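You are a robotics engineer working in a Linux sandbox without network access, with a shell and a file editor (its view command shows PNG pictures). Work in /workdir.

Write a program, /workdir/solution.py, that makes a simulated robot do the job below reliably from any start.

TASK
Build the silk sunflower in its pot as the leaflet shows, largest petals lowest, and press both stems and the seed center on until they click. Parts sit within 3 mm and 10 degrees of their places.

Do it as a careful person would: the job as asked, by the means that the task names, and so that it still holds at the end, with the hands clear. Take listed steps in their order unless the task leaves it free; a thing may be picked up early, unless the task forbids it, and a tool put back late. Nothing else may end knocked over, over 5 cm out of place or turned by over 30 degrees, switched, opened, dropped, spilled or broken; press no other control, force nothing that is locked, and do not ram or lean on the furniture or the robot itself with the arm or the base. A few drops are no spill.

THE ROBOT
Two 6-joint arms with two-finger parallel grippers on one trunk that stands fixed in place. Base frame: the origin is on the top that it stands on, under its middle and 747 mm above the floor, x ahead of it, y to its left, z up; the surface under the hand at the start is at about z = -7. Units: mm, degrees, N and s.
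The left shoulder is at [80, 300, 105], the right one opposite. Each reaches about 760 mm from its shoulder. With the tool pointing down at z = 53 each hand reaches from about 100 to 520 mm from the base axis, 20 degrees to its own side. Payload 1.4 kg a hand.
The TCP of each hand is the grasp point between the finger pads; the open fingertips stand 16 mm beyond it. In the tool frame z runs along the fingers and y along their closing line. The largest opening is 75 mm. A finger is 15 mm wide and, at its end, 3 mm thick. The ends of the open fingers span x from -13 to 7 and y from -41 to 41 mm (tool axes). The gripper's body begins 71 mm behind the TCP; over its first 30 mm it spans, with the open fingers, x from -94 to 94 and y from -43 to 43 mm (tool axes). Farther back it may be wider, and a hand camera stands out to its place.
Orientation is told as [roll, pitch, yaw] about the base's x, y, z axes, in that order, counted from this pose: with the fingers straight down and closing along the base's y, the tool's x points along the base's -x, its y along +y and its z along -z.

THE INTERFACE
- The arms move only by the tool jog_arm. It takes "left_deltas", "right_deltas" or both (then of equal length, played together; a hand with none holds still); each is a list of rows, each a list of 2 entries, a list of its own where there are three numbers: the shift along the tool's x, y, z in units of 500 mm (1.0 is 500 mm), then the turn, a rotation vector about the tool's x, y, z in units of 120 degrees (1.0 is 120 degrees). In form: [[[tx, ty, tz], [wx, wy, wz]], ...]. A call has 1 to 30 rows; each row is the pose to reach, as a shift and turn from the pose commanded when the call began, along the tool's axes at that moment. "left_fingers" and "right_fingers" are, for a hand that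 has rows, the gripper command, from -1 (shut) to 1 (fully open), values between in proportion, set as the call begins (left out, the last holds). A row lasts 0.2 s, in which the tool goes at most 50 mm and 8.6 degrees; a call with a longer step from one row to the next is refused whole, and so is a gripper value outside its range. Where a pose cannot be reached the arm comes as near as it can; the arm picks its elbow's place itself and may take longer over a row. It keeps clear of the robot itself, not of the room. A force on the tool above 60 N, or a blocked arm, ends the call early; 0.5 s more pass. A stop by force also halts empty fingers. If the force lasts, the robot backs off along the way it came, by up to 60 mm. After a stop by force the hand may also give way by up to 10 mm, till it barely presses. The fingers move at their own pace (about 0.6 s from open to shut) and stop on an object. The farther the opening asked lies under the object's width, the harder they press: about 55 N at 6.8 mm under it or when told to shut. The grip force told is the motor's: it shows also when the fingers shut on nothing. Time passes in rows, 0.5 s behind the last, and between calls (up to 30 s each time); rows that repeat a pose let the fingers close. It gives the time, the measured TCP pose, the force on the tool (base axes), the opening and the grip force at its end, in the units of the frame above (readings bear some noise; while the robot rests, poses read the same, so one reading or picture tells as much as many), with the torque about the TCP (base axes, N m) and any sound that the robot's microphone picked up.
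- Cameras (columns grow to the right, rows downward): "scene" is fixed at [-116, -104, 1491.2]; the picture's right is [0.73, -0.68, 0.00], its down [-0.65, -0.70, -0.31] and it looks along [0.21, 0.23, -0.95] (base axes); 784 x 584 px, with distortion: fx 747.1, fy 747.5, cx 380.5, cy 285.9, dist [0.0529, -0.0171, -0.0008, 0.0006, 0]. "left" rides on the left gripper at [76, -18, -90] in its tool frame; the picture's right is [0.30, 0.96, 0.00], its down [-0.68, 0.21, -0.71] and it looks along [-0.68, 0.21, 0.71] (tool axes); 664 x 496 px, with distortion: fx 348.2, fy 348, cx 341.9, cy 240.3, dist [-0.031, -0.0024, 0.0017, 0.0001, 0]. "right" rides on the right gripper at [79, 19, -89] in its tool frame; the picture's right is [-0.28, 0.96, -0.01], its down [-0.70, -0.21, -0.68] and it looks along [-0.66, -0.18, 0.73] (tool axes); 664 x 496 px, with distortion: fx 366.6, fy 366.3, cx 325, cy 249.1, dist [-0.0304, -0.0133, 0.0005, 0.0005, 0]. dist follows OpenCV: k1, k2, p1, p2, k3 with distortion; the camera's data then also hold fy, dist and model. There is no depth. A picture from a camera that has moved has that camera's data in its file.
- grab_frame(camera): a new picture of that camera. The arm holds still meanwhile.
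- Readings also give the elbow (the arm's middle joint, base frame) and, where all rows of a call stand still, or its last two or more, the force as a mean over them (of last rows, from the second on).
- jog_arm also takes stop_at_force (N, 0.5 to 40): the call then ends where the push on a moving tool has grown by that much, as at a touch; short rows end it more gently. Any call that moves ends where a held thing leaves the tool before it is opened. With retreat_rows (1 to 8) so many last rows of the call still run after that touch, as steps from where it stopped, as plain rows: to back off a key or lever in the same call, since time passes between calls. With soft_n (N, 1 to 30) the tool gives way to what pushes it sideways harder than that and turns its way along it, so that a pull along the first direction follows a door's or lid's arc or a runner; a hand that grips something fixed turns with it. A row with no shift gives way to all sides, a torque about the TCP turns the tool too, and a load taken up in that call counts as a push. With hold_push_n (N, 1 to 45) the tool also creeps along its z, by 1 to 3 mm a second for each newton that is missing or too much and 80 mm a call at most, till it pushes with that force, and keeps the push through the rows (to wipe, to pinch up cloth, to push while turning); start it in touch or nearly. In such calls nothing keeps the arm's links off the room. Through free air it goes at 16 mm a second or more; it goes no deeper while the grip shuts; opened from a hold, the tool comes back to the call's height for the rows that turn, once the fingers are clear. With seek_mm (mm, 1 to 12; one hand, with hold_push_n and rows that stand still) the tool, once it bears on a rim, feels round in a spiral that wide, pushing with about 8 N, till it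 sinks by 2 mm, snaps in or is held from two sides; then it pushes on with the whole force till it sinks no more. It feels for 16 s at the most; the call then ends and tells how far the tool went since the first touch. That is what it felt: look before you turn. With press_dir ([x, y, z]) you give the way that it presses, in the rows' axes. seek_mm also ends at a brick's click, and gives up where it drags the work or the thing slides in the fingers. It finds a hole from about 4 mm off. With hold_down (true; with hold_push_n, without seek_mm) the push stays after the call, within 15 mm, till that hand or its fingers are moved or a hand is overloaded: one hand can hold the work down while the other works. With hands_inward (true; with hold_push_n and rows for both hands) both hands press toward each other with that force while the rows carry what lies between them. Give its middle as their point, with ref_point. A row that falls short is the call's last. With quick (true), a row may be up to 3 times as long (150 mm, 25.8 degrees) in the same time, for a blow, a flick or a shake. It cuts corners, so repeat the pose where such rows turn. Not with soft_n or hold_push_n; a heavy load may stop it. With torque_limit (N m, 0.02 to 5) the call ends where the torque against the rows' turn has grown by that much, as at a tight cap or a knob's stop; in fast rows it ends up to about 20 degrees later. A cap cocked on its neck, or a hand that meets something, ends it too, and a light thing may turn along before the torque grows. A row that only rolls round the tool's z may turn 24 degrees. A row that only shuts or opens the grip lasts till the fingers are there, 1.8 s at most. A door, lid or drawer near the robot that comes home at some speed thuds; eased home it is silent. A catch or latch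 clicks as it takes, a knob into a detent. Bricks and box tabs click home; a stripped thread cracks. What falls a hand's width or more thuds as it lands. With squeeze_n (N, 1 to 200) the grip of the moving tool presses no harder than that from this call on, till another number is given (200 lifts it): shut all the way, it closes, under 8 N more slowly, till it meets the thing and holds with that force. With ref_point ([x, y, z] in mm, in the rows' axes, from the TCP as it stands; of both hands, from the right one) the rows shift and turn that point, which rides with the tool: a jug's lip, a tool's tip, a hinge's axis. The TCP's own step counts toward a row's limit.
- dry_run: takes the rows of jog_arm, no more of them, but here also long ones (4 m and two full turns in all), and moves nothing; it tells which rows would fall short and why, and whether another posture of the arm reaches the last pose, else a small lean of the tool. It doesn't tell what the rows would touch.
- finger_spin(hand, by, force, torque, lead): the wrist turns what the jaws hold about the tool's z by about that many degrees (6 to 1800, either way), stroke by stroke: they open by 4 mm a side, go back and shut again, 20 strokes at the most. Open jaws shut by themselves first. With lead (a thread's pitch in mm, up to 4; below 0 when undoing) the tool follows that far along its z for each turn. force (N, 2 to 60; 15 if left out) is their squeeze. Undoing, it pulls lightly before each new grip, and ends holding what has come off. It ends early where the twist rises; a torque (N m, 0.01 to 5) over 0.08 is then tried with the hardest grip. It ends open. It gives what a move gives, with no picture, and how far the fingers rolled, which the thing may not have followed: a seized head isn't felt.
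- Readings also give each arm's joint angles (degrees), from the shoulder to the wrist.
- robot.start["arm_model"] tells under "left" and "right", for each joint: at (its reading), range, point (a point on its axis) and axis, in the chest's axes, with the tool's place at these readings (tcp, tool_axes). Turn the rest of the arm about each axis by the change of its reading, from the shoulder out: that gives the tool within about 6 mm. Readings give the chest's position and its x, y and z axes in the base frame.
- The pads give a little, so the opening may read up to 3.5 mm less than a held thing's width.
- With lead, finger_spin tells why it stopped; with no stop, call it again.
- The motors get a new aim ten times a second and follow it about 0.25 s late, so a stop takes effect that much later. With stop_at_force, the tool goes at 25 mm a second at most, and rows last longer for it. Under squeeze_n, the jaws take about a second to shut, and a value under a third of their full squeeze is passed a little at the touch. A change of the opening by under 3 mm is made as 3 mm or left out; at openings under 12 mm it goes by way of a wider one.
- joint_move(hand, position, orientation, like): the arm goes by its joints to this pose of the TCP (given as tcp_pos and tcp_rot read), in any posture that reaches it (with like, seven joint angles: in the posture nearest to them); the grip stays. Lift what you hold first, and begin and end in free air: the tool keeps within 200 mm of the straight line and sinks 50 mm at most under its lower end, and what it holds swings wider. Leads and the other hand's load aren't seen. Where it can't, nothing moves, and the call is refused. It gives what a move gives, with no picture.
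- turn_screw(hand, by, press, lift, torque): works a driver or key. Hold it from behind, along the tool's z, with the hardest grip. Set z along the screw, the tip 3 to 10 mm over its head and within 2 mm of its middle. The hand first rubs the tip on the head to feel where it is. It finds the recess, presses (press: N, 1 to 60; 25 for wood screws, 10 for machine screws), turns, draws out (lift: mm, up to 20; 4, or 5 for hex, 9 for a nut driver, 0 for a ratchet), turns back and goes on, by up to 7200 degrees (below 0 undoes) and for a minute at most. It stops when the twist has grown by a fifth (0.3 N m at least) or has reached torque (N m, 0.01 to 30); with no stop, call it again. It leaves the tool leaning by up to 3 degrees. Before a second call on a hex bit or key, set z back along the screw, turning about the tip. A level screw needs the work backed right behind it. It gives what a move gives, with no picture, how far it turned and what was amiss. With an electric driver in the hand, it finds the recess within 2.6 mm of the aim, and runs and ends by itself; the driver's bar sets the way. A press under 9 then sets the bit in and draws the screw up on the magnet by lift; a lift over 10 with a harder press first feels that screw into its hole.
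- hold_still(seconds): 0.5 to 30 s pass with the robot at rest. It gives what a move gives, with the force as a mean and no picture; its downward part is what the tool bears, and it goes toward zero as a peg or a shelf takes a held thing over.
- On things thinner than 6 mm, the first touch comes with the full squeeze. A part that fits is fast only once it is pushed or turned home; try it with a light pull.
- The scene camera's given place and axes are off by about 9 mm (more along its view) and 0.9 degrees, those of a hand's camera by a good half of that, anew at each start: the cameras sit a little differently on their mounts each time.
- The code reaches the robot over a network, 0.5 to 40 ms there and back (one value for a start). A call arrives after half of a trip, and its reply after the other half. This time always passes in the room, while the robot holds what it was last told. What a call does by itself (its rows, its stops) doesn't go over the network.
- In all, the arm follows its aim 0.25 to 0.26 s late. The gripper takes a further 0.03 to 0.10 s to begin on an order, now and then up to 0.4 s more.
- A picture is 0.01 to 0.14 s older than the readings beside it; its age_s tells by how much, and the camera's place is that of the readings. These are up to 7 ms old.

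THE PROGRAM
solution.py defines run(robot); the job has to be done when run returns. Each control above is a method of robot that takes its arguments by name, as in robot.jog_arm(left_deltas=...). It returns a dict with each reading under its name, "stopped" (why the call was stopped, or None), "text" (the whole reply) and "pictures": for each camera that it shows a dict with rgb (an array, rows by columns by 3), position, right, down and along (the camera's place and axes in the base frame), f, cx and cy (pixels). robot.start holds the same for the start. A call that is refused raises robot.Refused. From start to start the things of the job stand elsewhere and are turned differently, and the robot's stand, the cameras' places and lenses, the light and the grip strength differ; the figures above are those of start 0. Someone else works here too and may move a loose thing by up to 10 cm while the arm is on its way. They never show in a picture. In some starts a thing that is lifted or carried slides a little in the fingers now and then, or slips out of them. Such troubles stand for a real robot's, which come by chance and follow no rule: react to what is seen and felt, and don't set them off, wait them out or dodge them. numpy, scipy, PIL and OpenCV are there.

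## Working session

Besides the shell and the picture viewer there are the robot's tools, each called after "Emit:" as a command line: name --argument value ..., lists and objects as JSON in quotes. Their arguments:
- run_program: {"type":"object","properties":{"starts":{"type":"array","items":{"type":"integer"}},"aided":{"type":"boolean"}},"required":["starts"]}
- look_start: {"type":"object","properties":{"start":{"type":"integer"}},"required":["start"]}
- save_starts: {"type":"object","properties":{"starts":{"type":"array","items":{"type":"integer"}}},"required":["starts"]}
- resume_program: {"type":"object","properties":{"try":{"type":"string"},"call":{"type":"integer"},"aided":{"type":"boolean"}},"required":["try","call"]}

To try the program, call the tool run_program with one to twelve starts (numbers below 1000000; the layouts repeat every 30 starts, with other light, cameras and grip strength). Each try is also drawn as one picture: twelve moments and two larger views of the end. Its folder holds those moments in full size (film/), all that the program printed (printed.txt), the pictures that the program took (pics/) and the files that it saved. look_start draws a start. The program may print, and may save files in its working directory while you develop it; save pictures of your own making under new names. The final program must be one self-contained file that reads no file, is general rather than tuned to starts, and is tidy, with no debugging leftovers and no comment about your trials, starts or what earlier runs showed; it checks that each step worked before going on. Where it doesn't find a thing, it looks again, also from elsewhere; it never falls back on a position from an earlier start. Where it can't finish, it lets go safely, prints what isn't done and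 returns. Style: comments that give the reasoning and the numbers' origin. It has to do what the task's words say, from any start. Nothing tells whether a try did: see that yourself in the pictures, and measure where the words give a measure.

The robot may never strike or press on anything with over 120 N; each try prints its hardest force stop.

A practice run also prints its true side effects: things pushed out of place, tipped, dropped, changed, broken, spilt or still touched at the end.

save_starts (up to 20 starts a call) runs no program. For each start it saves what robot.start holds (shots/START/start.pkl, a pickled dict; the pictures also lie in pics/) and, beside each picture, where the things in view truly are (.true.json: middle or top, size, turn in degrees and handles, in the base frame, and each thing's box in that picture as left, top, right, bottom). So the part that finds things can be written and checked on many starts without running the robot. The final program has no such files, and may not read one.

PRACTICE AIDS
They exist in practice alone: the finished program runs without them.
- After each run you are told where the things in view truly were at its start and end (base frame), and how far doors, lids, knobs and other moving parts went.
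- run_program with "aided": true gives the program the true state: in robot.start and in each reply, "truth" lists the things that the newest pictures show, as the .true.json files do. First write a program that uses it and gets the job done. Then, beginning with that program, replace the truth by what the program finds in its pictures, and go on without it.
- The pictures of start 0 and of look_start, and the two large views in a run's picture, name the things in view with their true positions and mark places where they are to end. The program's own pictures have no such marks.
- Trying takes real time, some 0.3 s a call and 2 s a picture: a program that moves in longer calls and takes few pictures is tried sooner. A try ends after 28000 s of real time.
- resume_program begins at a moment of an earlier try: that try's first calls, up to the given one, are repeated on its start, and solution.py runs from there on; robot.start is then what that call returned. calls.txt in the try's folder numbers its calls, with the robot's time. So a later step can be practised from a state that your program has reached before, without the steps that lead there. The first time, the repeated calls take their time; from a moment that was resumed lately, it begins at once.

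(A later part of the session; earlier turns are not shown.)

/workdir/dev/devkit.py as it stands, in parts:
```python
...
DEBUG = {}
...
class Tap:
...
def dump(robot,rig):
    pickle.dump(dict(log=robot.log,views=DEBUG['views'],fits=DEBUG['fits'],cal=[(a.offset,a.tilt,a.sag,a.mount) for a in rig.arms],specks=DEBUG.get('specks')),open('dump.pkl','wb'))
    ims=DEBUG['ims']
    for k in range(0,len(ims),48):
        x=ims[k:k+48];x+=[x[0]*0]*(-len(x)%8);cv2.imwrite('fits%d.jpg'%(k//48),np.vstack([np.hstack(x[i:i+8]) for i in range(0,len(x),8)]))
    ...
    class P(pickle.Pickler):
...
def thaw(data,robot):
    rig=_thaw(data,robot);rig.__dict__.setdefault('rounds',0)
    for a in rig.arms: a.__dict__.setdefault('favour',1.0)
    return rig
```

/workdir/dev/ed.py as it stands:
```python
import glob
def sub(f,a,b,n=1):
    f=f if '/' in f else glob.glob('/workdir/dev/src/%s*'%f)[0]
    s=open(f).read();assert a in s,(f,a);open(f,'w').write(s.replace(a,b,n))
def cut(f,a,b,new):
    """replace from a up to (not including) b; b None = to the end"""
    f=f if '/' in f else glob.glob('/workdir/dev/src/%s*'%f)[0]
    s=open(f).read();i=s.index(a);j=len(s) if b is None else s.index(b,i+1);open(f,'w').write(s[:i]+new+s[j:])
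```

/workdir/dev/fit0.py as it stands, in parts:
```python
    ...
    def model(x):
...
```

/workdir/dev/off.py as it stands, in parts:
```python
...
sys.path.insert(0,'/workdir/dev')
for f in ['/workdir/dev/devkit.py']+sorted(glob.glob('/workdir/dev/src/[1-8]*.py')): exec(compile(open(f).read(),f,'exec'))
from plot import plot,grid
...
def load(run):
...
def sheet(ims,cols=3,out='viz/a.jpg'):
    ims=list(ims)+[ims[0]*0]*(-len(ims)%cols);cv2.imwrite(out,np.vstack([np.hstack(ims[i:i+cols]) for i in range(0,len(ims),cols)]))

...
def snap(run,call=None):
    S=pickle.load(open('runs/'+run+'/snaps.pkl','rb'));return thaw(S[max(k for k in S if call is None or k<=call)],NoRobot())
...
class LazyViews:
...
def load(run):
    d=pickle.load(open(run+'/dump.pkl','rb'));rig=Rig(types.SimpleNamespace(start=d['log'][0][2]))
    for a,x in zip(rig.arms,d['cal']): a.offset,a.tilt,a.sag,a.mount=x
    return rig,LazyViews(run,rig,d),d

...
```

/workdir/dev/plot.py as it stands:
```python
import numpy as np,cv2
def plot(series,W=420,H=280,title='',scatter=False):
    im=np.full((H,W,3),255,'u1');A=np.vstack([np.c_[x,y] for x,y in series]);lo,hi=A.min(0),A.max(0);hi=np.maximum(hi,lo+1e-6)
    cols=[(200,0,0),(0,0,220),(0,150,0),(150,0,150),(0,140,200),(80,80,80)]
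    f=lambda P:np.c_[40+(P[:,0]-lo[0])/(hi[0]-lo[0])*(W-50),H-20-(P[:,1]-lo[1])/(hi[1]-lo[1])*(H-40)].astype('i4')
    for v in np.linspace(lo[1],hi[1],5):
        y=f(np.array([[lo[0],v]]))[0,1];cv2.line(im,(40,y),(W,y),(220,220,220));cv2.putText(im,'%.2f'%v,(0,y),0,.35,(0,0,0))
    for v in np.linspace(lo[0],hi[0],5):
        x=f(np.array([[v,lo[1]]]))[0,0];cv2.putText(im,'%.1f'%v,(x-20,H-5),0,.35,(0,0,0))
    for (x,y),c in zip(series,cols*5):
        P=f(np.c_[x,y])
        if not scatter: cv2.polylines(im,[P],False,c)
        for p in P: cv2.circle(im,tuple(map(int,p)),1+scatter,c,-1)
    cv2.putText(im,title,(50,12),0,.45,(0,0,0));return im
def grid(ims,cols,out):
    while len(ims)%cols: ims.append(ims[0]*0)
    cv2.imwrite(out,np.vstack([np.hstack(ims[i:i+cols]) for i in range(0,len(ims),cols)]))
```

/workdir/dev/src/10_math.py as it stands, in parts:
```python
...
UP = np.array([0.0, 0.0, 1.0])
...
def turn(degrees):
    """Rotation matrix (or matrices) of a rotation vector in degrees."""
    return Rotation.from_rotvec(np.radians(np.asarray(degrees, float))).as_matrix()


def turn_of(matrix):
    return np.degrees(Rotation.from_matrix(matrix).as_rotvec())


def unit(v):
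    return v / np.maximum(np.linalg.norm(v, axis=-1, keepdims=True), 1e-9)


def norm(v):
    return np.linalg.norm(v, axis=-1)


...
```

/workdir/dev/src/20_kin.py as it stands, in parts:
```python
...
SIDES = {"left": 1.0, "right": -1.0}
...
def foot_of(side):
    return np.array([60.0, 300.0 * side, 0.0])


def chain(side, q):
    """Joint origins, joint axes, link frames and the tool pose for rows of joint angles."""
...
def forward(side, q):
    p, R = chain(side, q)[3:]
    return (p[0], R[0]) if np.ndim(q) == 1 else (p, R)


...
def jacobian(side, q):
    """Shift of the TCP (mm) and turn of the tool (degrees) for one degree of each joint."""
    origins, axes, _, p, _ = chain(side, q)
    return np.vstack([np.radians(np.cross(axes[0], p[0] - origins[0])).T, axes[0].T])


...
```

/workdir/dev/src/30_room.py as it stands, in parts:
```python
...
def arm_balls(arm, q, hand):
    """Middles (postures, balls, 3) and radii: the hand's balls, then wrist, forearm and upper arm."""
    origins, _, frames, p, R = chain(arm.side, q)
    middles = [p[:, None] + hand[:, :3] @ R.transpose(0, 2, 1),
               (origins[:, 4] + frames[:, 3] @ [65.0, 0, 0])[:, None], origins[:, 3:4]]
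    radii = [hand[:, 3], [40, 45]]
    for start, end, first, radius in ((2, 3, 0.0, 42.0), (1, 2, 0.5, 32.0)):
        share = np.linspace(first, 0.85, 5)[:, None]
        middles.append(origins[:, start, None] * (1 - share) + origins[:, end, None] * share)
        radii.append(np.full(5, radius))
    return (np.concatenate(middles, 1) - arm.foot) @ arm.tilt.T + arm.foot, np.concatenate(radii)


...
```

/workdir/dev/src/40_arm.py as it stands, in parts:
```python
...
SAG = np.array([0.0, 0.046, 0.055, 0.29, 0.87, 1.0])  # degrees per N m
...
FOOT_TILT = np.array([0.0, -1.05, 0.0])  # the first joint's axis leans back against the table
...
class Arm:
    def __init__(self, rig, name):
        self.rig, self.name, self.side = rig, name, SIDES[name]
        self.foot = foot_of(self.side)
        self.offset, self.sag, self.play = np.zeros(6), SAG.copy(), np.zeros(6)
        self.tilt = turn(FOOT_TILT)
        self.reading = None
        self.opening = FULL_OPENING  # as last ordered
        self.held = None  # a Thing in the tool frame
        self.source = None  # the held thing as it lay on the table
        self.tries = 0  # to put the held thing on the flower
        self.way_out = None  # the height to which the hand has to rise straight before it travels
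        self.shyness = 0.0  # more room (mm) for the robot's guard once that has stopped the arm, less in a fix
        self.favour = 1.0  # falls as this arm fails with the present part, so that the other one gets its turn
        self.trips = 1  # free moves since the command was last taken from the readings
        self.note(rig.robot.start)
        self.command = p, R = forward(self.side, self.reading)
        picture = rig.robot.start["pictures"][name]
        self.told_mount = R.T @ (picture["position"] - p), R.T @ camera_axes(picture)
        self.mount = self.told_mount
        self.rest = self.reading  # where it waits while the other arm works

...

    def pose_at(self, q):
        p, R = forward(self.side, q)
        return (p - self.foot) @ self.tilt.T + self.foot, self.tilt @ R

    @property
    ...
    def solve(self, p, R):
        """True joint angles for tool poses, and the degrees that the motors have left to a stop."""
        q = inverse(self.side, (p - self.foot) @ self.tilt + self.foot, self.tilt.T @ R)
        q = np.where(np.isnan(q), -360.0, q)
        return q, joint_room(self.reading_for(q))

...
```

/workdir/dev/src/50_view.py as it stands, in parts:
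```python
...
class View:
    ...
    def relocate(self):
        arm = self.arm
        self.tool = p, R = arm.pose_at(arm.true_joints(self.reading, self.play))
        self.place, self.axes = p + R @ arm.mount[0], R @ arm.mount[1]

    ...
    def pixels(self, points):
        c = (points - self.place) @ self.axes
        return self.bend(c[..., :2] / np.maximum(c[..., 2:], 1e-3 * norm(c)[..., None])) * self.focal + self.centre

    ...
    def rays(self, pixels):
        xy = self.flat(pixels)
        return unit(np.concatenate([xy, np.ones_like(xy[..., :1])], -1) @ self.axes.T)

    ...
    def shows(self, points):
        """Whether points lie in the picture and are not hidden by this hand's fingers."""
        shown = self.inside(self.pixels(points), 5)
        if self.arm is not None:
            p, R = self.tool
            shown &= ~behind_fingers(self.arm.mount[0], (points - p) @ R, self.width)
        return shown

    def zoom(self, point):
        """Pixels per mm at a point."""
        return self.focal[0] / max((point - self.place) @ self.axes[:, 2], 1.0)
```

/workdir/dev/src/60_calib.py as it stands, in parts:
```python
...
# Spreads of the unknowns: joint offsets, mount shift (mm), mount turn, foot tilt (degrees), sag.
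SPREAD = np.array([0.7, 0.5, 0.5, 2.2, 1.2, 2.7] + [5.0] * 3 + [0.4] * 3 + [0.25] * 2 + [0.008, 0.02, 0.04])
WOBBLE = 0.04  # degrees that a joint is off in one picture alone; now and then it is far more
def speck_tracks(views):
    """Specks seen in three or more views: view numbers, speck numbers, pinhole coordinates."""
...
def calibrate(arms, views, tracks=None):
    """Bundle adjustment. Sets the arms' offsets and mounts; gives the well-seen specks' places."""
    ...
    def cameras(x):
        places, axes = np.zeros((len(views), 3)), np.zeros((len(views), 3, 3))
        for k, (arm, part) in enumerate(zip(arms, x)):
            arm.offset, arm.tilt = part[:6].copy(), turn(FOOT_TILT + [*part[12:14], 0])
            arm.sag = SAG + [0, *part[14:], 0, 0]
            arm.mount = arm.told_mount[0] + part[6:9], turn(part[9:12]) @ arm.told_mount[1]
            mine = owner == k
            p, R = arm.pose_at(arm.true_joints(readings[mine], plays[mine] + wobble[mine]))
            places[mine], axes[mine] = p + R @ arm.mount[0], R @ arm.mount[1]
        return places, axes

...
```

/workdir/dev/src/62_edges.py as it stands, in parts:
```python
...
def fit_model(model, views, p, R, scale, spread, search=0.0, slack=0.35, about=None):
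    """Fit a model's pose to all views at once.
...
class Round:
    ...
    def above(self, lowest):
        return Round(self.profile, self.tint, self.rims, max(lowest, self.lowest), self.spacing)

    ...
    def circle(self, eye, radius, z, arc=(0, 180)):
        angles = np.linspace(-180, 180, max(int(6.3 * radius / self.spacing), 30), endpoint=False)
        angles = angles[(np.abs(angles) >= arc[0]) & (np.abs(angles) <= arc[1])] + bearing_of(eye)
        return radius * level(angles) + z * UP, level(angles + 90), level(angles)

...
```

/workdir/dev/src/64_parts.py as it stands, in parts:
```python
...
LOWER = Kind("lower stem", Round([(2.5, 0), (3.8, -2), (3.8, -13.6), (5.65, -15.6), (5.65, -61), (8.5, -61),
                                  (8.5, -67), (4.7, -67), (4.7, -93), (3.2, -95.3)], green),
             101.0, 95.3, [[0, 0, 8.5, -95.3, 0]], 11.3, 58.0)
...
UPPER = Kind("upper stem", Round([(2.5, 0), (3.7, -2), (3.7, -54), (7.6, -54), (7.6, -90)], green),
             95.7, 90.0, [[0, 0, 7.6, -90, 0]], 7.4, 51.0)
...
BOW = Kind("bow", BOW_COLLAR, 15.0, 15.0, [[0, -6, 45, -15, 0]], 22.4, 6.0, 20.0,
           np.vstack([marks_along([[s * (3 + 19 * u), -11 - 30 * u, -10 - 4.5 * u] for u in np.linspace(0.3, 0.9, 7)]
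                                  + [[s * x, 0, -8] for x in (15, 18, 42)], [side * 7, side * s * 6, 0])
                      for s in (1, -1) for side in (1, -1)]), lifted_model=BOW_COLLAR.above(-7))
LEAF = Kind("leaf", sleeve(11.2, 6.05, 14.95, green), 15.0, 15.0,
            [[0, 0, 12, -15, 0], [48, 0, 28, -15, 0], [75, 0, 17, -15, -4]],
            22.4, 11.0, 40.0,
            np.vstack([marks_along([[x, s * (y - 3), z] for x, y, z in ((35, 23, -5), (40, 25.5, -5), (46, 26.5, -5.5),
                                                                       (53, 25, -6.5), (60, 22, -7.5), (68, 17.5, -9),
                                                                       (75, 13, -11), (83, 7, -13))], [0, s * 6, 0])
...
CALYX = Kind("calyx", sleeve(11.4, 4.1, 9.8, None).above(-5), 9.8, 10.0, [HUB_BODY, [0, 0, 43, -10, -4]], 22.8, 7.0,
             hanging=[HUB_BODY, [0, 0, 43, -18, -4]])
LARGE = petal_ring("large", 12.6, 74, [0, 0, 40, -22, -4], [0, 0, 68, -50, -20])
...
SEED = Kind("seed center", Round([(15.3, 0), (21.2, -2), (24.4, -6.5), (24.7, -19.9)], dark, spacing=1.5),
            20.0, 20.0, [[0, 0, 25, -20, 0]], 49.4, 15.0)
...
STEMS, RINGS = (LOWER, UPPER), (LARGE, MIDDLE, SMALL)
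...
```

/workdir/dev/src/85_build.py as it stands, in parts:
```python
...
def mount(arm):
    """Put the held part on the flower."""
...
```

View /workdir/viz/a.jpg

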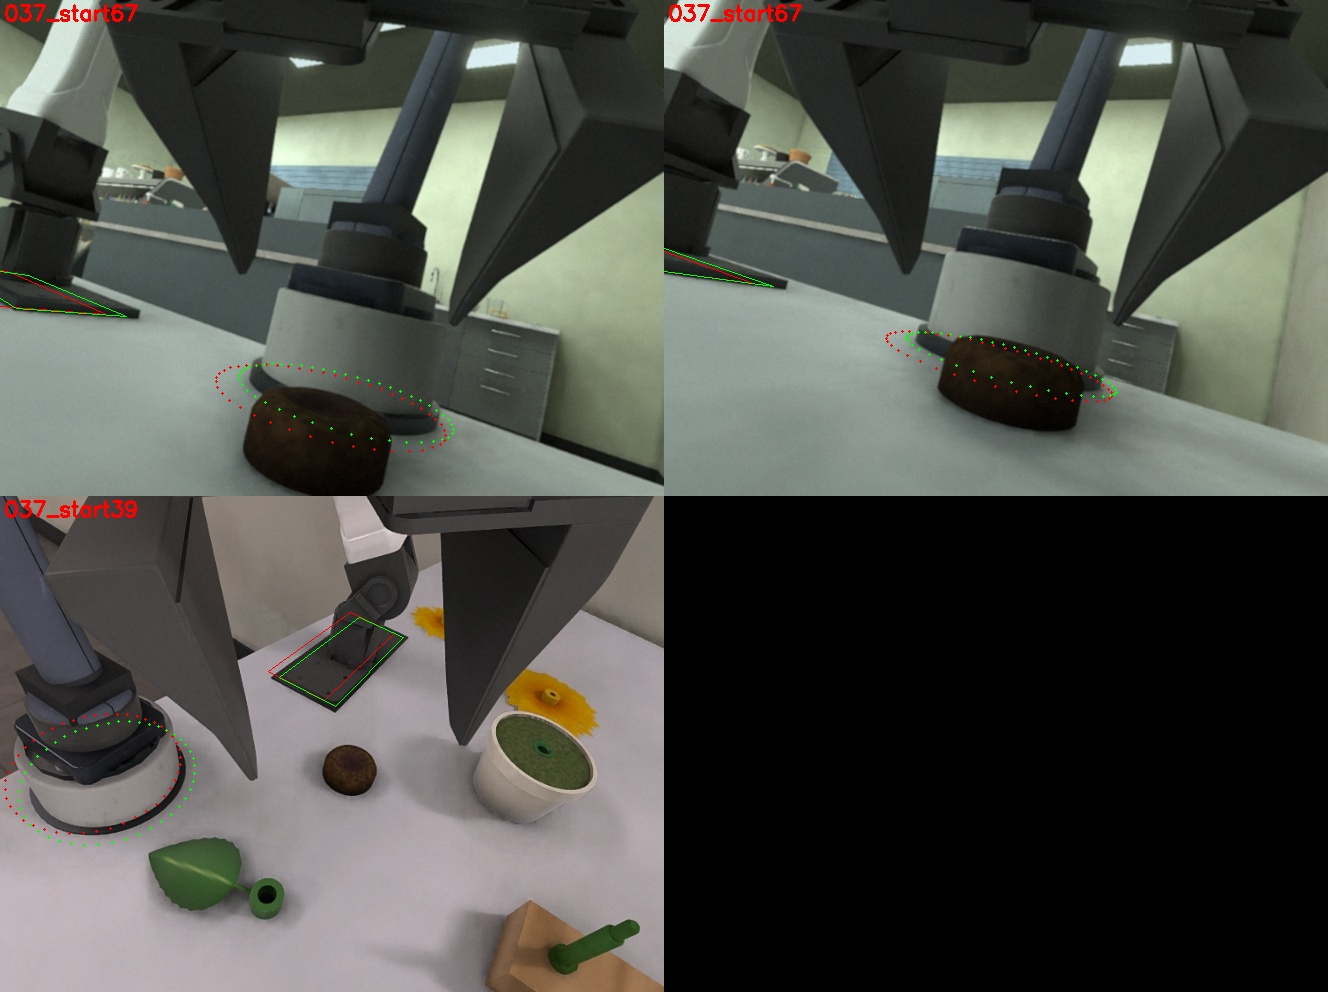

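```bash
cd /workdir && cat > /tmp/a.py <<'EOF'
exec(open('/workdir/dev/off.py').read())
ims=[]
for r,dx in (('037_start67',-16.6),('037_start64',-12.5),('036_start29',18),('037_start39',15.5)):
    rig,V,d=load('runs/'+r);R=snap(r);c=[];m=d['log'][0][2]['arm_model']
    print(r,[m[s]['joints'][0]['point'] if 'joints' in m[s] else str(m[s])[:150] for s in SIDES],[(a.offset.round(1),turn_of(a.tilt).round(2),(a.mount[0]-a.told_mount[0]).round(1)) for a in R.arms])
    for i in range(len(V)):
        if d['views'][i]['arm'] and d['views'][i]['width']>70:
            v=V[i];f=foot_of(-v.arm.side)
            if v.shows(f+np.array([[30,0,0.],[0,0,90],[-30,0,0]])).all(): c.append((-v.zoom(f)*abs(unit(v.place-f)[1])**4,i))
    v=V[min(c)[1]];f=foot_of(-v.arm.side);k=3;px=v.pixels(f+40*UP);M=np.array([[-k,0,170+k*px[0]],[0,-k,170+k*px[1]]]);im=cv2.warpAffine(np.ascontiguousarray(v.rgb[...,::-1]),M,(340,340),flags=cv2.INTER_CUBIC);im=(255*(im/255.)**.6).astype('u1')
    for x,col in ((0,(0,0,255)),(dx,(0,255,0))):
        for p in v.pixels(f+[x,0,0]+np.arange(0,100,8.)[:,None]*UP): cv2.circle(im,tuple((M@np.r_[p,1]).astype(int)),2,col,-1)
    ims.append(im)
sheet(ims,4)
EOF
python3 /tmp/a.py
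```

```text
037_start67 ["{'at': [0.57, 25.04, 0.0, 77.92, 77.46, 89.19, 0.59], 'range': [[-148.0, 173.0], [-88.0, 118.0], [0.0, 0.0], [2.0, 175.0], [-88.0, 88.0], [2.0, 178.0]", "{'at': [0.52, 25.97, 0.0, 73.93, 80.94, 89.44, 0.8], 'range': [[-148.0, 173.0], [-88.0, 118.0], [0.0, 0.0], [2.0, 175.0], [-88.0, 88.0], [2.0, 178.0],"] [(array([ 1.5,  0.2, -0.2,  2.9,  1.3,  3.3]), array([-0.4 , -0.83,  0.  ]), array([ 1.4,  3.9, -2.1])), (array([-1. ,  0.6, -0.4,  4.7, -0.5, -3.3]), array([-0.3 , -1.27,  0.  ]), array([ 3.1, -0.9, -3.5]))]
037_start64 ["{'at': [0.57, 24.95, 0.0, 77.25, 78.06, 89.3, 0.64], 'range': [[-148.0, 173.0], [-88.0, 118.0], [0.0, 0.0], [2.0, 175.0], [-88.0, 88.0], [2.0, 178.0],", "{'at': [0.56, 26.09, 0.0, 74.02, 80.8, 89.38, 0.69], 'range': [[-148.0, 173.0], [-88.0, 118.0], [0.0, 0.0], [2.0, 175.0], [-88.0, 88.0], [2.0, 178.0],"] [(array([ 0.9, -0. ,  0. ,  1. , -0.6, -1.3]), array([-0.02, -1.02,  0.  ]), array([ 2.3, -4.6, -4.6])), (array([-0.8,  0.1,  0.1,  3.6,  0.2,  1.6]), array([ 0.14, -1.08,  0.  ]), array([ 3.6, -0.4,  7.8]))]
036_start29 ["{'at': [0.46, 25.33, 0.0, 71.73, 83.53, 89.57, 0.68], 'range': [[-148.0, 173.0], [-88.0, 118.0], [0.0, 0.0], [2.0, 175.0], [-88.0, 88.0], [2.0, 178.0]", "{'at': [0.5, 26.78, 0.0, 71.51, 83.78, 89.49, 0.72], 'range': [[-148.0, 173.0], [-88.0, 118.0], [0.0, 0.0], [2.0, 175.0], [-88.0, 88.0], [2.0, 178.0],"] [(array([-0.1,  0.2, -0. , -4.6,  1.7, -1.3]), array([ 0.03, -1.23,  0.  ]), array([-0.8,  1.7,  3.2])), (array([ 0.3,  0. ,  0. , -5.7, -1.1, -0.2]), array([-0.23, -0.87,  0.  ]), array([-9.3, -6.1,  4.8]))]
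037_start39 ["{'at': [0.57, 25.33, 0.0, 72.54, 82.91, 89.37, 0.56], 'range': [[-148.0, 173.0], [-88.0, 118.0], [0.0, 0.0], [2.0, 175.0], [-88.0, 88.0], [2.0, 178.0]", "{'at': [0.55, 25.89, 0.0, 72.4, 83.65, 89.34, 0.67], 'range': [[-148.0, 173.0], [-88.0, 118.0], [0.0, 0.0], [2.0, 175.0], [-88.0, 88.0], [2.0, 178.0],"] [(array([ 0.4,  0.6,  0.1, -5. ,  1.1,  6.6]), array([-0.2 , -1.53,  0.  ]), array([-1.7,  3.4, -4.8])), (array([-0.5, -0.2, -0.1, -3.3,  0.1,  0.2]), array([-0.03, -0.57,  0.  ]), array([ 2.1,  2. , -3.8]))]
```

View /workdir/viz/a.jpg

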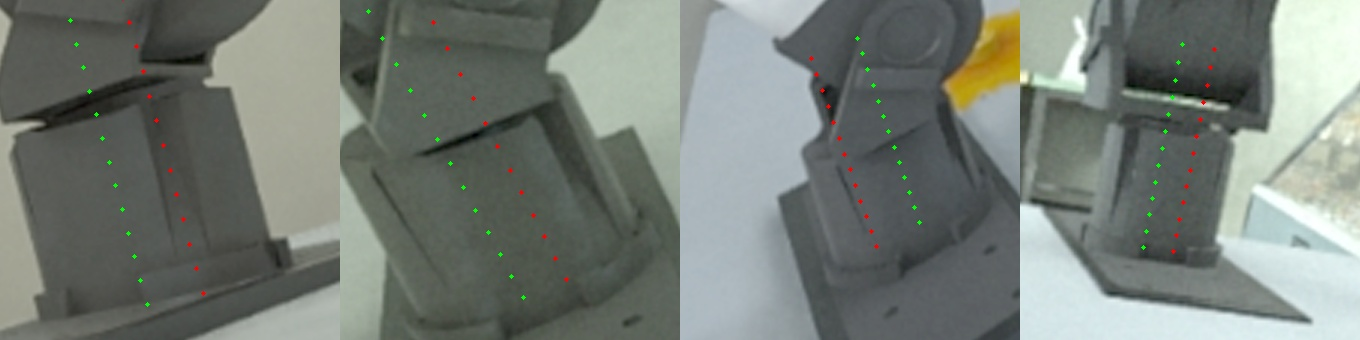

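```bash
cd /workdir && cp -r dev/src /tmp/src_before_shift && cat > /tmp/e.py <<'EOF'
from ed import *
sub('40','''        self.tilt = turn(FOOT_TILT)
''','''        self.tilt, self.shift = turn(FOOT_TILT), np.zeros(3)
''')
sub('40','''        return (p - self.foot) @ self.tilt.T + self.foot, self.tilt @ R
''','''        return self.placed(p), self.tilt @ R
''')
sub('40','''    def pose_at(self, q):''','''    def placed(self, points):
        return (points - self.foot) @ self.tilt.T + self.foot + self.shift

    def pose_at(self, q):''')
sub('40','(p - self.foot) @ self.tilt + self.foot','(p - self.foot - self.shift) @ self.tilt + self.foot')
sub('30','return (np.concatenate(middles, 1) - arm.foot) @ arm.tilt.T + arm.foot, np','return arm.placed(np.concatenate(middles, 1)), np')
sub('60','+ [0.008, 0.02, 0.04])','+ [0.008, 0.02, 0.04] + [15.0] * 3)')
sub('60','arm.sag = SAG + [0, *part[14:], 0, 0]','arm.sag, arm.shift = SAG + [0, *part[14:17], 0, 0], part[17:].copy()')
sub('/workdir/dev/devkit.py',"a.__dict__.setdefault('favour',1.0)","a.__dict__.setdefault('favour',1.0);a.__dict__.setdefault('shift',np.zeros(3))")
sub('/workdir/dev/devkit.py',"cal=[(a.offset,a.tilt,a.sag,a.mount) for a in rig.arms]","cal=[(a.offset,a.tilt,a.sag,a.mount) for a in rig.arms],shifts=[a.shift for a in rig.arms]")
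sub('/workdir/dev/off.py',"    return rig,LazyViews(run,rig,d),d","    for a,x in zip(rig.arms,d.get('shifts',[])): a.shift=x\n    return rig,LazyViews(run,rig,d),d")
EOF
PYTHONPATH=dev python3 /tmp/e.py
cat > dev/shifts.py <<'EOF'
exec(open('/workdir/dev/off.py').read())
def calviews(run):
    rig,V,d=load(run);views=[V[i] for i in range(36) if d['views'][i]['arm']][:32];f=run+'/tracks.pkl'
    if not os.path.exists(f): pickle.dump(speck_tracks(views),open(f,'wb'))
    return rig,V,d,views,pickle.load(open(f,'rb'))
if __name__=='__main__':
  for run in sorted(sum((glob.glob('runs/%s*'%a) for a in sys.argv[1:]),[])):
    if not os.path.exists(run+'/dump.pkl'): continue
    rig,V,d,views,T=calviews(run);out=[]
    for s in (1e-3,15.):
        SPREAD[17:]=s;calibrate(rig.arms,views,T);out.append('%.3f/%.3f'%(np.median(DEBUG['err']),DEBUG['wobble'].std()))
    pred=[forward(a.side,a.reading)[0]-forward(a.side,a.reading+a.offset)[0] for a in rig.arms];x=DEBUG['x'];C=DEBUG['cov'];D=np.zeros((3,len(C)));D[:,17:20]=np.eye(3);D[:,37:40]=-np.eye(3)
    print(run[5:],*out,'rel',(x[0,17:]-x[1,17:]).round(1),'+-',np.sqrt(np.diag(D@C@D.T)).round(1),'pred',(pred[0]-pred[1]).round(1),'mean pred',((pred[0]+pred[1])/2).round(1),flush=True)
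EOF
(OMP_NUM_THREADS=1 OPENBLAS_NUM_THREADS=1 python3 dev/shifts.py 036 > /tmp/s1.txt 2>&1 &  OMP_NUM_THREADS=1 OPENBLAS_NUM_THREADS=1 python3 dev/shifts.py 037 > /tmp/s2.txt 2>&1; wait); cat /tmp/s1.txt /tmp/s2.txt
```

```text
036_start29 0.238/0.078 0.236/0.073 rel [ 2.2 -3.   0.8] +- [4.3 0.4 2. ] pred [ 4.2 -2.4 -0.1] mean pred [-21.2  -4.5   3.9]
036_start36 0.243/0.025 0.243/0.022 rel [-2.9 -1.8 -1.3] +- [4.4 0.4 1.9] pred [ 0.5 -0.7 -4.1] mean pred [ 6.9 -0.9  0.9]
036_start41 0.257/0.027 0.256/0.027 rel [-14.5   0.9   0.9] +- [4.4 0.4 2. ] pred [-13.7   2.2   6.3] mean pred [ 6.8 -4.3  0.3]
036_start50 0.241/0.028 0.240/0.026 rel [-0.2  2.2 -0.4] +- [4.4 0.4 2. ] pred [0.8 2.9 0.3] mean pred [ 4.6 -0.1  2.6]
036_start56 0.243/0.024 0.242/0.024 rel [-10.7  -0.6   0.1] +- [4.3 0.5 2. ] pred [-11.    0.6   3.3] mean pred [-4.6  0.2 -0.3]
036_start62 0.241/0.032 0.231/0.020 rel [-5.6  5.   1.9] +- [4.3 0.4 2. ] pred [-2.8  4.5  0.9] mean pred [ 6.3 -6.4  0.4]
036_start63 0.230/0.111 0.228/0.108 rel [41.1  3.8 -5.5] +- [4.4 0.6 2. ] pred [41.   4.1 -8.2] mean pred [-5.4  0.6  1.3]
036_start70 0.251/0.028 0.251/0.028 rel [-8.  -0.6  0.6] +- [4.3 0.4 2. ] pred [-7.5  0.1  1. ] mean pred [-6.2 -2.9  2.5]
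036_start73 0.220/0.024 0.220/0.024 rel [-7.4 -0.7  0.6] +- [4.4 0.4 2. ] pred [-9.   4.1 -0.2] mean pred [ 7.2  3.1 -0.2]
036_start81 0.264/0.035 0.265/0.034 rel [16.1  1.6 -5. ] +- [4.3 0.5 2. ] pred [11.4  2.7 -3.1] mean pred [-9.5  6.2  2.9]
036_start87 0.247/0.022 0.247/0.021 rel [ 9.  -1.3 -0.8] +- [4.3 0.4 2. ] pred [ 7.9 -1.6 -0.6] mean pred [-1.  -1.4  1.5]
037_start39 0.229/0.057 0.226/0.058 rel [-5.1  2.1  1.5] +- [4.4 0.5 2. ] pred [-7.1  2.4  5.9] mean pred [-17.9   1.1   4.6]
037_start63 0.227/0.107 0.224/0.097 rel [41.   2.8 -6.7] +- [4.3 0.6 2. ] pred [40.9  3.6 -8.4] mean pred [-5.2  0.6  0.8]
037_start64 0.234/0.034 0.234/0.034 rel [-8.  -0.5 -0.9] +- [4.3 0.4 2. ] pred [-11.1   1.6   1.8] mean pred [10.   0.5 -1.8]
037_start65 0.228/0.034 0.225/0.028 rel [-11.7  -3.2   1.5] +- [4.4 0.4 1.9] pred [-9.3 -2.3 -3. ] mean pred [ 0.7 -0.9  1.5]
037_start67 0.241/0.041 0.241/0.041 rel [-13.1  -0.7   4.3] +- [4.4 0.4 2. ] pred [-6.8  0.3  1.1] mean pred [14.7  0.  -2.7]
037_start68 0.238/0.030 0.238/0.024 rel [-3.3 -3.5  1. ] +- [4.3 0.4 2. ] pred [-1.6 -3.3 -0.5] mean pred [-3.1 -3.7  3.4]
037_start72 0.237/0.030 0.237/0.030 rel [2.2 0.6 2.6] +- [4.4 0.4 1.9] pred [ 3.6  0.3 -1.2] mean pred [0.2 1.3 0.4]
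037_start79 0.227/0.021 0.226/0.021 rel [10.7  1.5 -0.8] +- [4.3 0.4 2. ] pred [10.5  1.8 -3.5] mean pred [4.4 2.2 1.5]
037_start85 0.236/0.027 0.234/0.023 rel [-6.4 -3.6  0.1] +- [4.3 0.5 2. ] pred [-3.2 -4.2 -0.9] mean pred [ 5.7 -3.9 -0.5]
037_start88 0.240/0.041 0.238/0.039 rel [-28.1   1.4   5.3] +- [4.4 0.5 2. ] pred [-33.7   1.6   8.6] mean pred [4.5 4.9 1.6]
```

```bash
cd /workdir && cat > /tmp/a.py <<'EOF'
__name__='x';exec(open('/workdir/dev/shifts.py').read())
tj,pl=Arm.true_joints,Arm.placed
def variant(w,lam,at):
    def true_joints(s,reading,play=0.0):
        q=tj(s,reading,play);o,ax,_,p,_=chain(s.side,q if at else reading)
        Jp=np.cross(ax,p[:,None]-o)/1000;A=Jp@Jp.transpose(0,2,1)+w*w*ax@ax.transpose(0,2,1)+lam*lam*np.eye(6)
        return q+np.degrees(np.linalg.solve(A,(Jp@s.shift/1000)[...,None])[...,0]).reshape(np.shape(q))
    Arm.true_joints=true_joints;Arm.placed=lambda s,p:(p-s.foot)@s.tilt.T+s.foot
for run in sys.argv[1:]:
    rig,V,d,views,T=calviews('runs/'+run)
    for v in (None,(1,1e-3,0),(1,1e-3,1),(1,.03,0),(1,.07,0),(.3,.03,0),(.1,.03,0),(0,.01,0)):
        if v: variant(*v)
        else: Arm.true_joints,Arm.placed=tj,pl
        calibrate(rig.arms,views,T);print(run,v,'%.3f'%np.median(DEBUG['err']),DEBUG['wobble'][:16].std(0).round(2),DEBUG['wobble'][16:].std(0).round(2),DEBUG['x'][:,17:].round().ravel(),flush=True)
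        if v is None:
            for u,w in zip(views,DEBUG['wobble']):
                if np.abs(w).max()>.25: print('    ',u.arm.name,u.reading.round(),w.round(2))
EOF
(OMP_NUM_THREADS=1 OPENBLAS_NUM_THREADS=1 python3 /tmp/a.py 037_start63 > /tmp/s1.txt 2>&1 &  OMP_NUM_THREADS=1 OPENBLAS_NUM_THREADS=1 python3 /tmp/a.py 036_start29 > /tmp/s2.txt 2>&1; wait); cat /tmp/s1.txt /tmp/s2.txt
```

```text
037_start63 None 0.224 [0.03 0.02 0.01 0.02 0.03 0.03] [0.08 0.18 0.04 0.15 0.16 0.11] [ 19.   4.  -3. -22.   1.   4.]
     right [ 54.  30.  48.  82. 111.  56.] [ 0.    0.07  0.06  0.05  0.25 -0.04]
     right [ 69.  12.  86.  72. 135.  75.] [ 0.08  0.29  0.01  0.02  0.51 -0.03]
     right [ 50. -31. 103.  79. 102.  -7.] [-0.24  0.68  0.02 -0.6  -0.05  0.04]
     right [ 39. -35. 107.  65.  78.  30.] [-0.   -0.02 -0.02 -0.12 -0.05  0.37]
     right [ -3. -37. 120.  63.  68. -53.] [-0.04 -0.03 -0.03 -0.01  0.3   0.01]
037_start63 (1, 0.001, 0) 0.221 [0.02 0.02 0.01 0.01 0.02 0.03] [0.1  0.21 0.01 0.17 0.05 0.02] [  9.   2.  -1. -31.   0.   5.]
037_start63 (1, 0.001, 1) 0.223 [0.04 0.02 0.01 0.01 0.02 0.02] [0.11 0.17 0.03 0.13 0.18 0.1 ] [ 14.  12.  -3. -22.  10.   3.]
037_start63 (1, 0.03, 0) 0.221 [0.02 0.02 0.01 0.02 0.02 0.03] [0.07 0.17 0.02 0.15 0.06 0.01] [  7.   5.  -6. -31.   2.   0.]
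037_start63 (1, 0.07, 0) 0.226 [0.02 0.02 0.02 0.02 0.02 0.02] [0.07 0.08 0.02 0.09 0.14 0.1 ] [  2.   1.   3. -17.   0.  14.]
037_start63 (0.3, 0.03, 0) 0.226 [0.02 0.02 0.01 0.02 0.02 0.02] [0.07 0.15 0.01 0.13 0.08 0.02] [  4.   5.  -1. -28.   3.   7.]
037_start63 (0.1, 0.03, 0) 0.226 [0.02 0.02 0.01 0.02 0.03 0.02] [0.1  0.16 0.03 0.17 0.09 0.12] [-0.  1.  0. -8. -2.  3.]
037_start63 (0, 0.01, 0) 0.228 [0.03 0.02 0.02 0.02 0.02 0.02] [0.15 0.18 0.05 0.15 0.11 0.14] [-0.  0.  2. -1. -0.  3.]
036_start29 None 0.236 [0.08 0.03 0.02 0.03 0.09 0.09] [0.08 0.02 0.02 0.05 0.15 0.06] [ 0. -2.  1. -2.  1. -0.]
     left [ 62.  -1.  91.  69. 108. 106.] [ 0.31 -0.    0.   -0.05 -0.14  0.02]
     left [ 51. -19.  81.  71.  94.  -1.] [ 0.01 -0.08 -0.03 -0.05 -0.14  0.31]
     right [ 71.  23.  66.  76. 121.  89.] [ 0.    0.04  0.04  0.13  0.28 -0.04]
     right [ 72. -33. 103.  78.  93.  13.] [-0.29  0.04  0.02 -0.01 -0.49  0.01]
036_start29 (1, 0.001, 0) 0.234 [0.07 0.01 0.02 0.03 0.04 0.04] [0.04 0.02 0.02 0.03 0.04 0.03] [-24.  -6.   7. -25.  -3.   5.]
036_start29 (1, 0.001, 1) 0.238 [0.07 0.02 0.01 0.03 0.07 0.08] [0.09 0.02 0.02 0.05 0.18 0.05] [-14.  -9.   1. -12.  -5.  -0.]
036_start29 (1, 0.03, 0) 0.234 [0.07 0.01 0.01 0.03 0.04 0.06] [0.04 0.02 0.02 0.02 0.04 0.03] [-24.  -5.  -5. -26.  -1.  -7.]
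036_start29 (1, 0.07, 0) 0.237 [0.07 0.03 0.02 0.04 0.07 0.09] [0.08 0.03 0.02 0.04 0.15 0.05] [-6. -1. -2. -5.  1. -4.]
036_start29 (0.3, 0.03, 0) 0.236 [0.07 0.02 0.02 0.03 0.04 0.06] [0.04 0.02 0.02 0.02 0.08 0.04] [-21.  -4.  -0. -19.  -1.  -3.]
036_start29 (0.1, 0.03, 0) 0.237 [0.08 0.03 0.02 0.03 0.05 0.08] [0.05 0.02 0.02 0.06 0.11 0.04] [-5. -2.  2. -5.  2. -0.]
036_start29 (0, 0.01, 0) 0.237 [0.09 0.05 0.02 0.03 0.08 0.09] [0.09 0.02 0.02 0.05 0.13 0.07] [-1. -1. -0. -1.  0. -1.]
```

```bash
cd /workdir && cat > dev/rays.py <<'EOF'
__name__='x';exec(open('/workdir/dev/shifts.py').read())
KINDS=[LOWER,UPPER,BOW,LEAF,CALYX,LARGE,SEED]
def raydata(run,V,d):
    """groups of (view, pixel) that show the same point"""
    f=run+'/rays.pkl'
    if not os.path.exists(f):
        G=[];F=d['fits']
        for i,(n,idx,p,R,scale,spread,a,k,prof,low) in enumerate(F):
            K=[K for K in KINDS if prof.shape==K.model.profile.shape and np.allclose(prof,K.model.profile)]
            if spread[0]==.8: ids=F[i-1][1]+idx
            elif K and K[0] in STEMS and len(idx)==3 and low<-20: ids=idx
            else: continue
            T=[t for t in d['log'][n][2].get('truth',[]) if not any(w in t['name'] for w in('leaf','bow','block','planter'))];t=min(T,key=lambda t:norm((t['centre']-p)[:2]),default=None)
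            px=[]
            for j in ids:
                v=V[j];g=max((fit_model(x.model.above(low),[v],p,R,scale,[5,5,5,.3,.3,0,0],10.0,0.) for x in K),key=lambda g:g.share)
                if g.share>.7: px.append((j,v.pixels(g.p),norm(g.p-v.place)))
            if len(px)>=3: G.append((px,t['centre'][:2] if t and norm((t['centre']-p)[:2])<35 else None))
        pickle.dump(G,open(f,'wb'))
    return [([(V[j],x,r) for j,x,r in px],t) for px,t in pickle.load(open(f,'rb'))]
def judge(G):
    out=[]
    for px,t in G:
        A=[];b=[]
        for v,x,r in px: v.relocate();u=v.rays(x);P=np.eye(3)-np.outer(u,u);A.append(P);b.append(P@v.place)
        A=np.vstack(A);b=np.concatenate(b);p=np.linalg.lstsq(A,b,rcond=None)[0]
        out.append((norm(A@p-b),min(v.reading[2] for v,x,r in px),*(p[:2]-t if t is not None else [np.nan]*2),p[2],px[0][0].arm.side))
    return np.array(out)
EOF
cat > /tmp/a.py <<'EOF'
exec(open('/workdir/dev/rays.py').read())
tj,pl=Arm.true_joints,Arm.placed
def variant(w,lam):
    def true_joints(s,reading,play=0.0):
        q=tj(s,reading,play);o,ax,_,p,_=chain(s.side,reading)
        shift=s.shift-s.J0@s.offset
        Jp=np.cross(ax,p[:,None]-o)/1000;A=Jp@Jp.transpose(0,2,1)+w*w*ax@ax.transpose(0,2,1)+lam*lam*np.eye(6)
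        return q+np.degrees(np.linalg.solve(A,(Jp@shift/1000)[...,None])[...,0]).reshape(np.shape(q))
    Arm.true_joints=true_joints;Arm.placed=lambda s,p:(p-s.foot)@s.tilt.T+s.foot
for run in sys.argv[1:]:
    Arm.true_joints,Arm.placed=tj,pl
    rig,V,d,views,T=calviews('runs/'+run);G=raydata('runs/'+run,V,d)
    for a in rig.arms: a.J0=jacobian(a.side,a.reading)[:3]
    SPREAD[17:]=3
    for v in (None,(1,1e-3),(1,.01),(1,.02),(1,.032),(1,.05),(.3,.01),(.3,.02),(.15,.01)):
        if v: variant(*v);calibrate(rig.arms,views,T)
        r=judge(G);far=r[:,1]<60
        print(run,v,'near %.2f far'%r[~far,0].mean(),r[far,0].round(1),'xy err',np.nanmean(r[:,2:4],0).round(1),np.nanstd(r[:,2:4],0).round(1),v and '%.3f'%np.abs(DEBUG['wobble']).mean(),v and DEBUG['x'][:,17:].round().ravel(),flush=True)
EOF
(OMP_NUM_THREADS=1 OPENBLAS_NUM_THREADS=1 python3 /tmp/a.py 037_start63 037_start67 > /tmp/s1.txt 2>&1 &  OMP_NUM_THREADS=1 OPENBLAS_NUM_THREADS=1 python3 /tmp/a.py 036_start29 037_start39 > /tmp/s2.txt 2>&1; wait); cat /tmp/s1.txt /tmp/s2.txt | cut -c10-
```

```text
63 None near 0.60 far [0.4 0.9 0.7 0.7 0.6] xy err [ 6.6 11.6] [12.7  5.8] None None
63 (1, 0.001) near 0.54 far [0.3 0.9 0.4 0.6 0.5] xy err [-4.8  0.6] [0.8 0.7] 8.453 [-3.  0.  0. -3.  0. -4.]
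63 (1, 0.01) near 0.54 far [0.3 0.9 0.4 0.6 0.5] xy err [-6.5  0.6] [1.3 0.8] 3.409 [-3. -0. -0. -5. -0. -4.]
63 (1, 0.02) near 0.56 far [0.3 1.  0.5 0.6 0.6] xy err [-6.2  1.1] [1.2 0.8] 40.142 [-3.  0. -1. -5.  0. -5.]
63 (1, 0.032) near 0.62 far [0.4 1.  0.8 0.9 0.8] xy err [-5.7  1.7] [0.7 0.6] 48.268 [-4.  2. -0. -4.  1. -5.]
63 (1, 0.05) near 0.66 far [0.5 1.2 1.  0.9 0.9] xy err [-1.6  3.8] [4.3 1.9] 0.046 [-7.  5.  2.  5.  6.  1.]
63 (0.3, 0.01) near 0.54 far [0.3 0.9 0.4 0.5 0.5] xy err [-5.8  1.1] [1.2 0.8] 1.713 [-3.  0. -0. -4.  0. -4.]
63 (0.3, 0.02) near 0.56 far [0.3 1.  0.5 0.6 0.7] xy err [-6.7  0.8] [1.1 0.7] 4.206 [-3.  0. -1. -5. -0. -4.]
63 (0.15, 0.01) near 0.53 far [0.3 0.9 0.4 0.5 0.6] xy err [-6.2  1. ] [1.3 0.9] 1.954 [-3. -0. -0. -5. -0. -4.]
67 None near 0.62 far [0.3 1.1] xy err [-14.4  -4.3] [1.9 2.1] None None
67 (1, 0.001) near 0.62 far [0.5 1.3] xy err [-3.9  1.5] [0.8 1.1] 79.002 [-1. -1.  4. -4.  0. -1.]
67 (1, 0.01) near 0.58 far [0.4 1.3] xy err [-3.7 -1.7] [1.  0.7] 69.633 [-2. -3.  3.  2. -2. -1.]
67 (1, 0.02) near 0.60 far [0.4 1.3] xy err [-4.3  0.4] [0.6 0.5] 12.145 [-2. -1.  2. -1. -0. -3.]
67 (1, 0.032) near 0.59 far [0.4 1.3] xy err [-6.6  0.4] [0.9 0.7] 4.413 [-5. -1.  0. -1.  0. -4.]
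67 (1, 0.05) near 0.58 far [0.4 1.2] xy err [-11.7  -0.8] [0.7 0.8] 0.021 [-10.  -2.   2.  -8.  -1.  -1.]
67 (0.3, 0.01) near 0.60 far [0.4 1.3] xy err [-3.7  0. ] [0.5 0.6] 116.395 [-2. -2.  2. -2. -1. -2.]
67 (0.3, 0.02) near 0.60 far [0.4 1.3] xy err [-3.4  0.7] [0.7 0.6] 5.827 [-2. -1. -0.  1.  0. -5.]
67 (0.15, 0.01) near 0.60 far [0.4 1.3] xy err [-4.1 -0.4] [0.6 0.6] 32.971 [-2. -2.  3. -2. -1.  0.]
29 None near 0.60 far [0.1 0.2 0.4 3.2 0.3] xy err [17.4  5.4] [1.4 0.9] None None
29 (1, 0.001) near 0.76 far [1.6 0.5 0.5 4.1 0.7] xy err [-10.7  -2.9] [4.1 2. ] 16.454 [ -8.  -2. -10.  -2.  -2.  -5.]
29 (1, 0.01) near 0.82 far [3.1 0.5 0.6 3.8 1. ] xy err [-13.8 -11.5] [2.5 1.4] 19.039 [ -9. -11.  -6. -15. -12.  -4.]
29 (1, 0.02) near 2.82 far [1.1 1.  1.3 4.2 1.3] xy err [-15.9  -3.3] [7.6 3. ] 20.552 [-12.  -1. -31.  -2.  -3. -11.]
29 (1, 0.032) near 0.59 far [1.  0.6 0.4 3.3 1.2] xy err [-5.8 -0.2] [0.6 0.9] 50.656 [-4.  1. -3. -4. -1. -5.]
29 (1, 0.05) near 0.74 far [1.6 0.7 0.4 3.3 1.2] xy err [4.9 3.5] [1.2 1.2] 39.566 [ 6.  4. -3.  8.  4. -4.]
29 (0.3, 0.01) near 0.71 far [1.1 0.4 0.5 3.7 0.7] xy err [-8.1 -1.4] [2.6 1.7] 14.731 [ -5.  -1. -13.  -2.  -2.  -8.]
29 (0.3, 0.02) near 2.02 far [0.8 0.2 0.3 4.8 0.9] xy err [-18.2  -7.2] [5.5 2.8] 12.243 [-17.  -5. -12.  -5.  -4.  -4.]
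29 (0.15, 0.01) near 0.73 far [1.  0.4 0.4 3.7 0.5] xy err [-8.7 -5.2] [2.7 1.4] 208.753 [-6. -4. -4. -2. -5. -3.]
39 None near 0.57 far [0.6 2.1] xy err [16.5 -2.8] [1.2 0.9] None None
39 (1, 0.001) near 0.60 far [0.4 1.8] xy err [-11.2  -3.9] [2.7 0.8] 5.141 [-7. -4.  2. -6. -4.  5.]
39 (1, 0.01) near 0.62 far [0.4 1.4] xy err [-9.6 -2.4] [2.7 1.1] 6.335 [-5. -2. -0. -3. -2.  2.]
39 (1, 0.02) near 0.66 far [0.4 1.6] xy err [-9.2 -2.3] [2.3 1.3] 6.887 [-6. -3. -2. -3. -3.  1.]
39 (1, 0.032) near 0.74 far [0.5 2.9] xy err [-6.1 -1.3] [1.9 1.8] 2.270 [-3. -2. -4.  1. -3. -0.]
39 (1, 0.05) near 0.77 far [0.5 3.3] xy err [3.3 1.2] [1.4 1.8] 0.026 [ 5.  0. -4.  8. -0. -0.]
39 (0.3, 0.01) near 0.62 far [0.4 1.4] xy err [-9.7 -2.1] [2.6 1. ] 7.170 [-6. -2. -1. -4. -2.  2.]
39 (0.3, 0.02) near 0.66 far [0.4 1.8] xy err [-8.  -1.8] [2.4 1.5] 6.709 [-4. -2. -3. -1. -2.  0.]
39 (0.15, 0.01) near 0.63 far [0.4 1.3] xy err [-8.3 -1.3] [2.7 1.3] 9.102 [-4. -1. -2. -1. -1.  1.]
```

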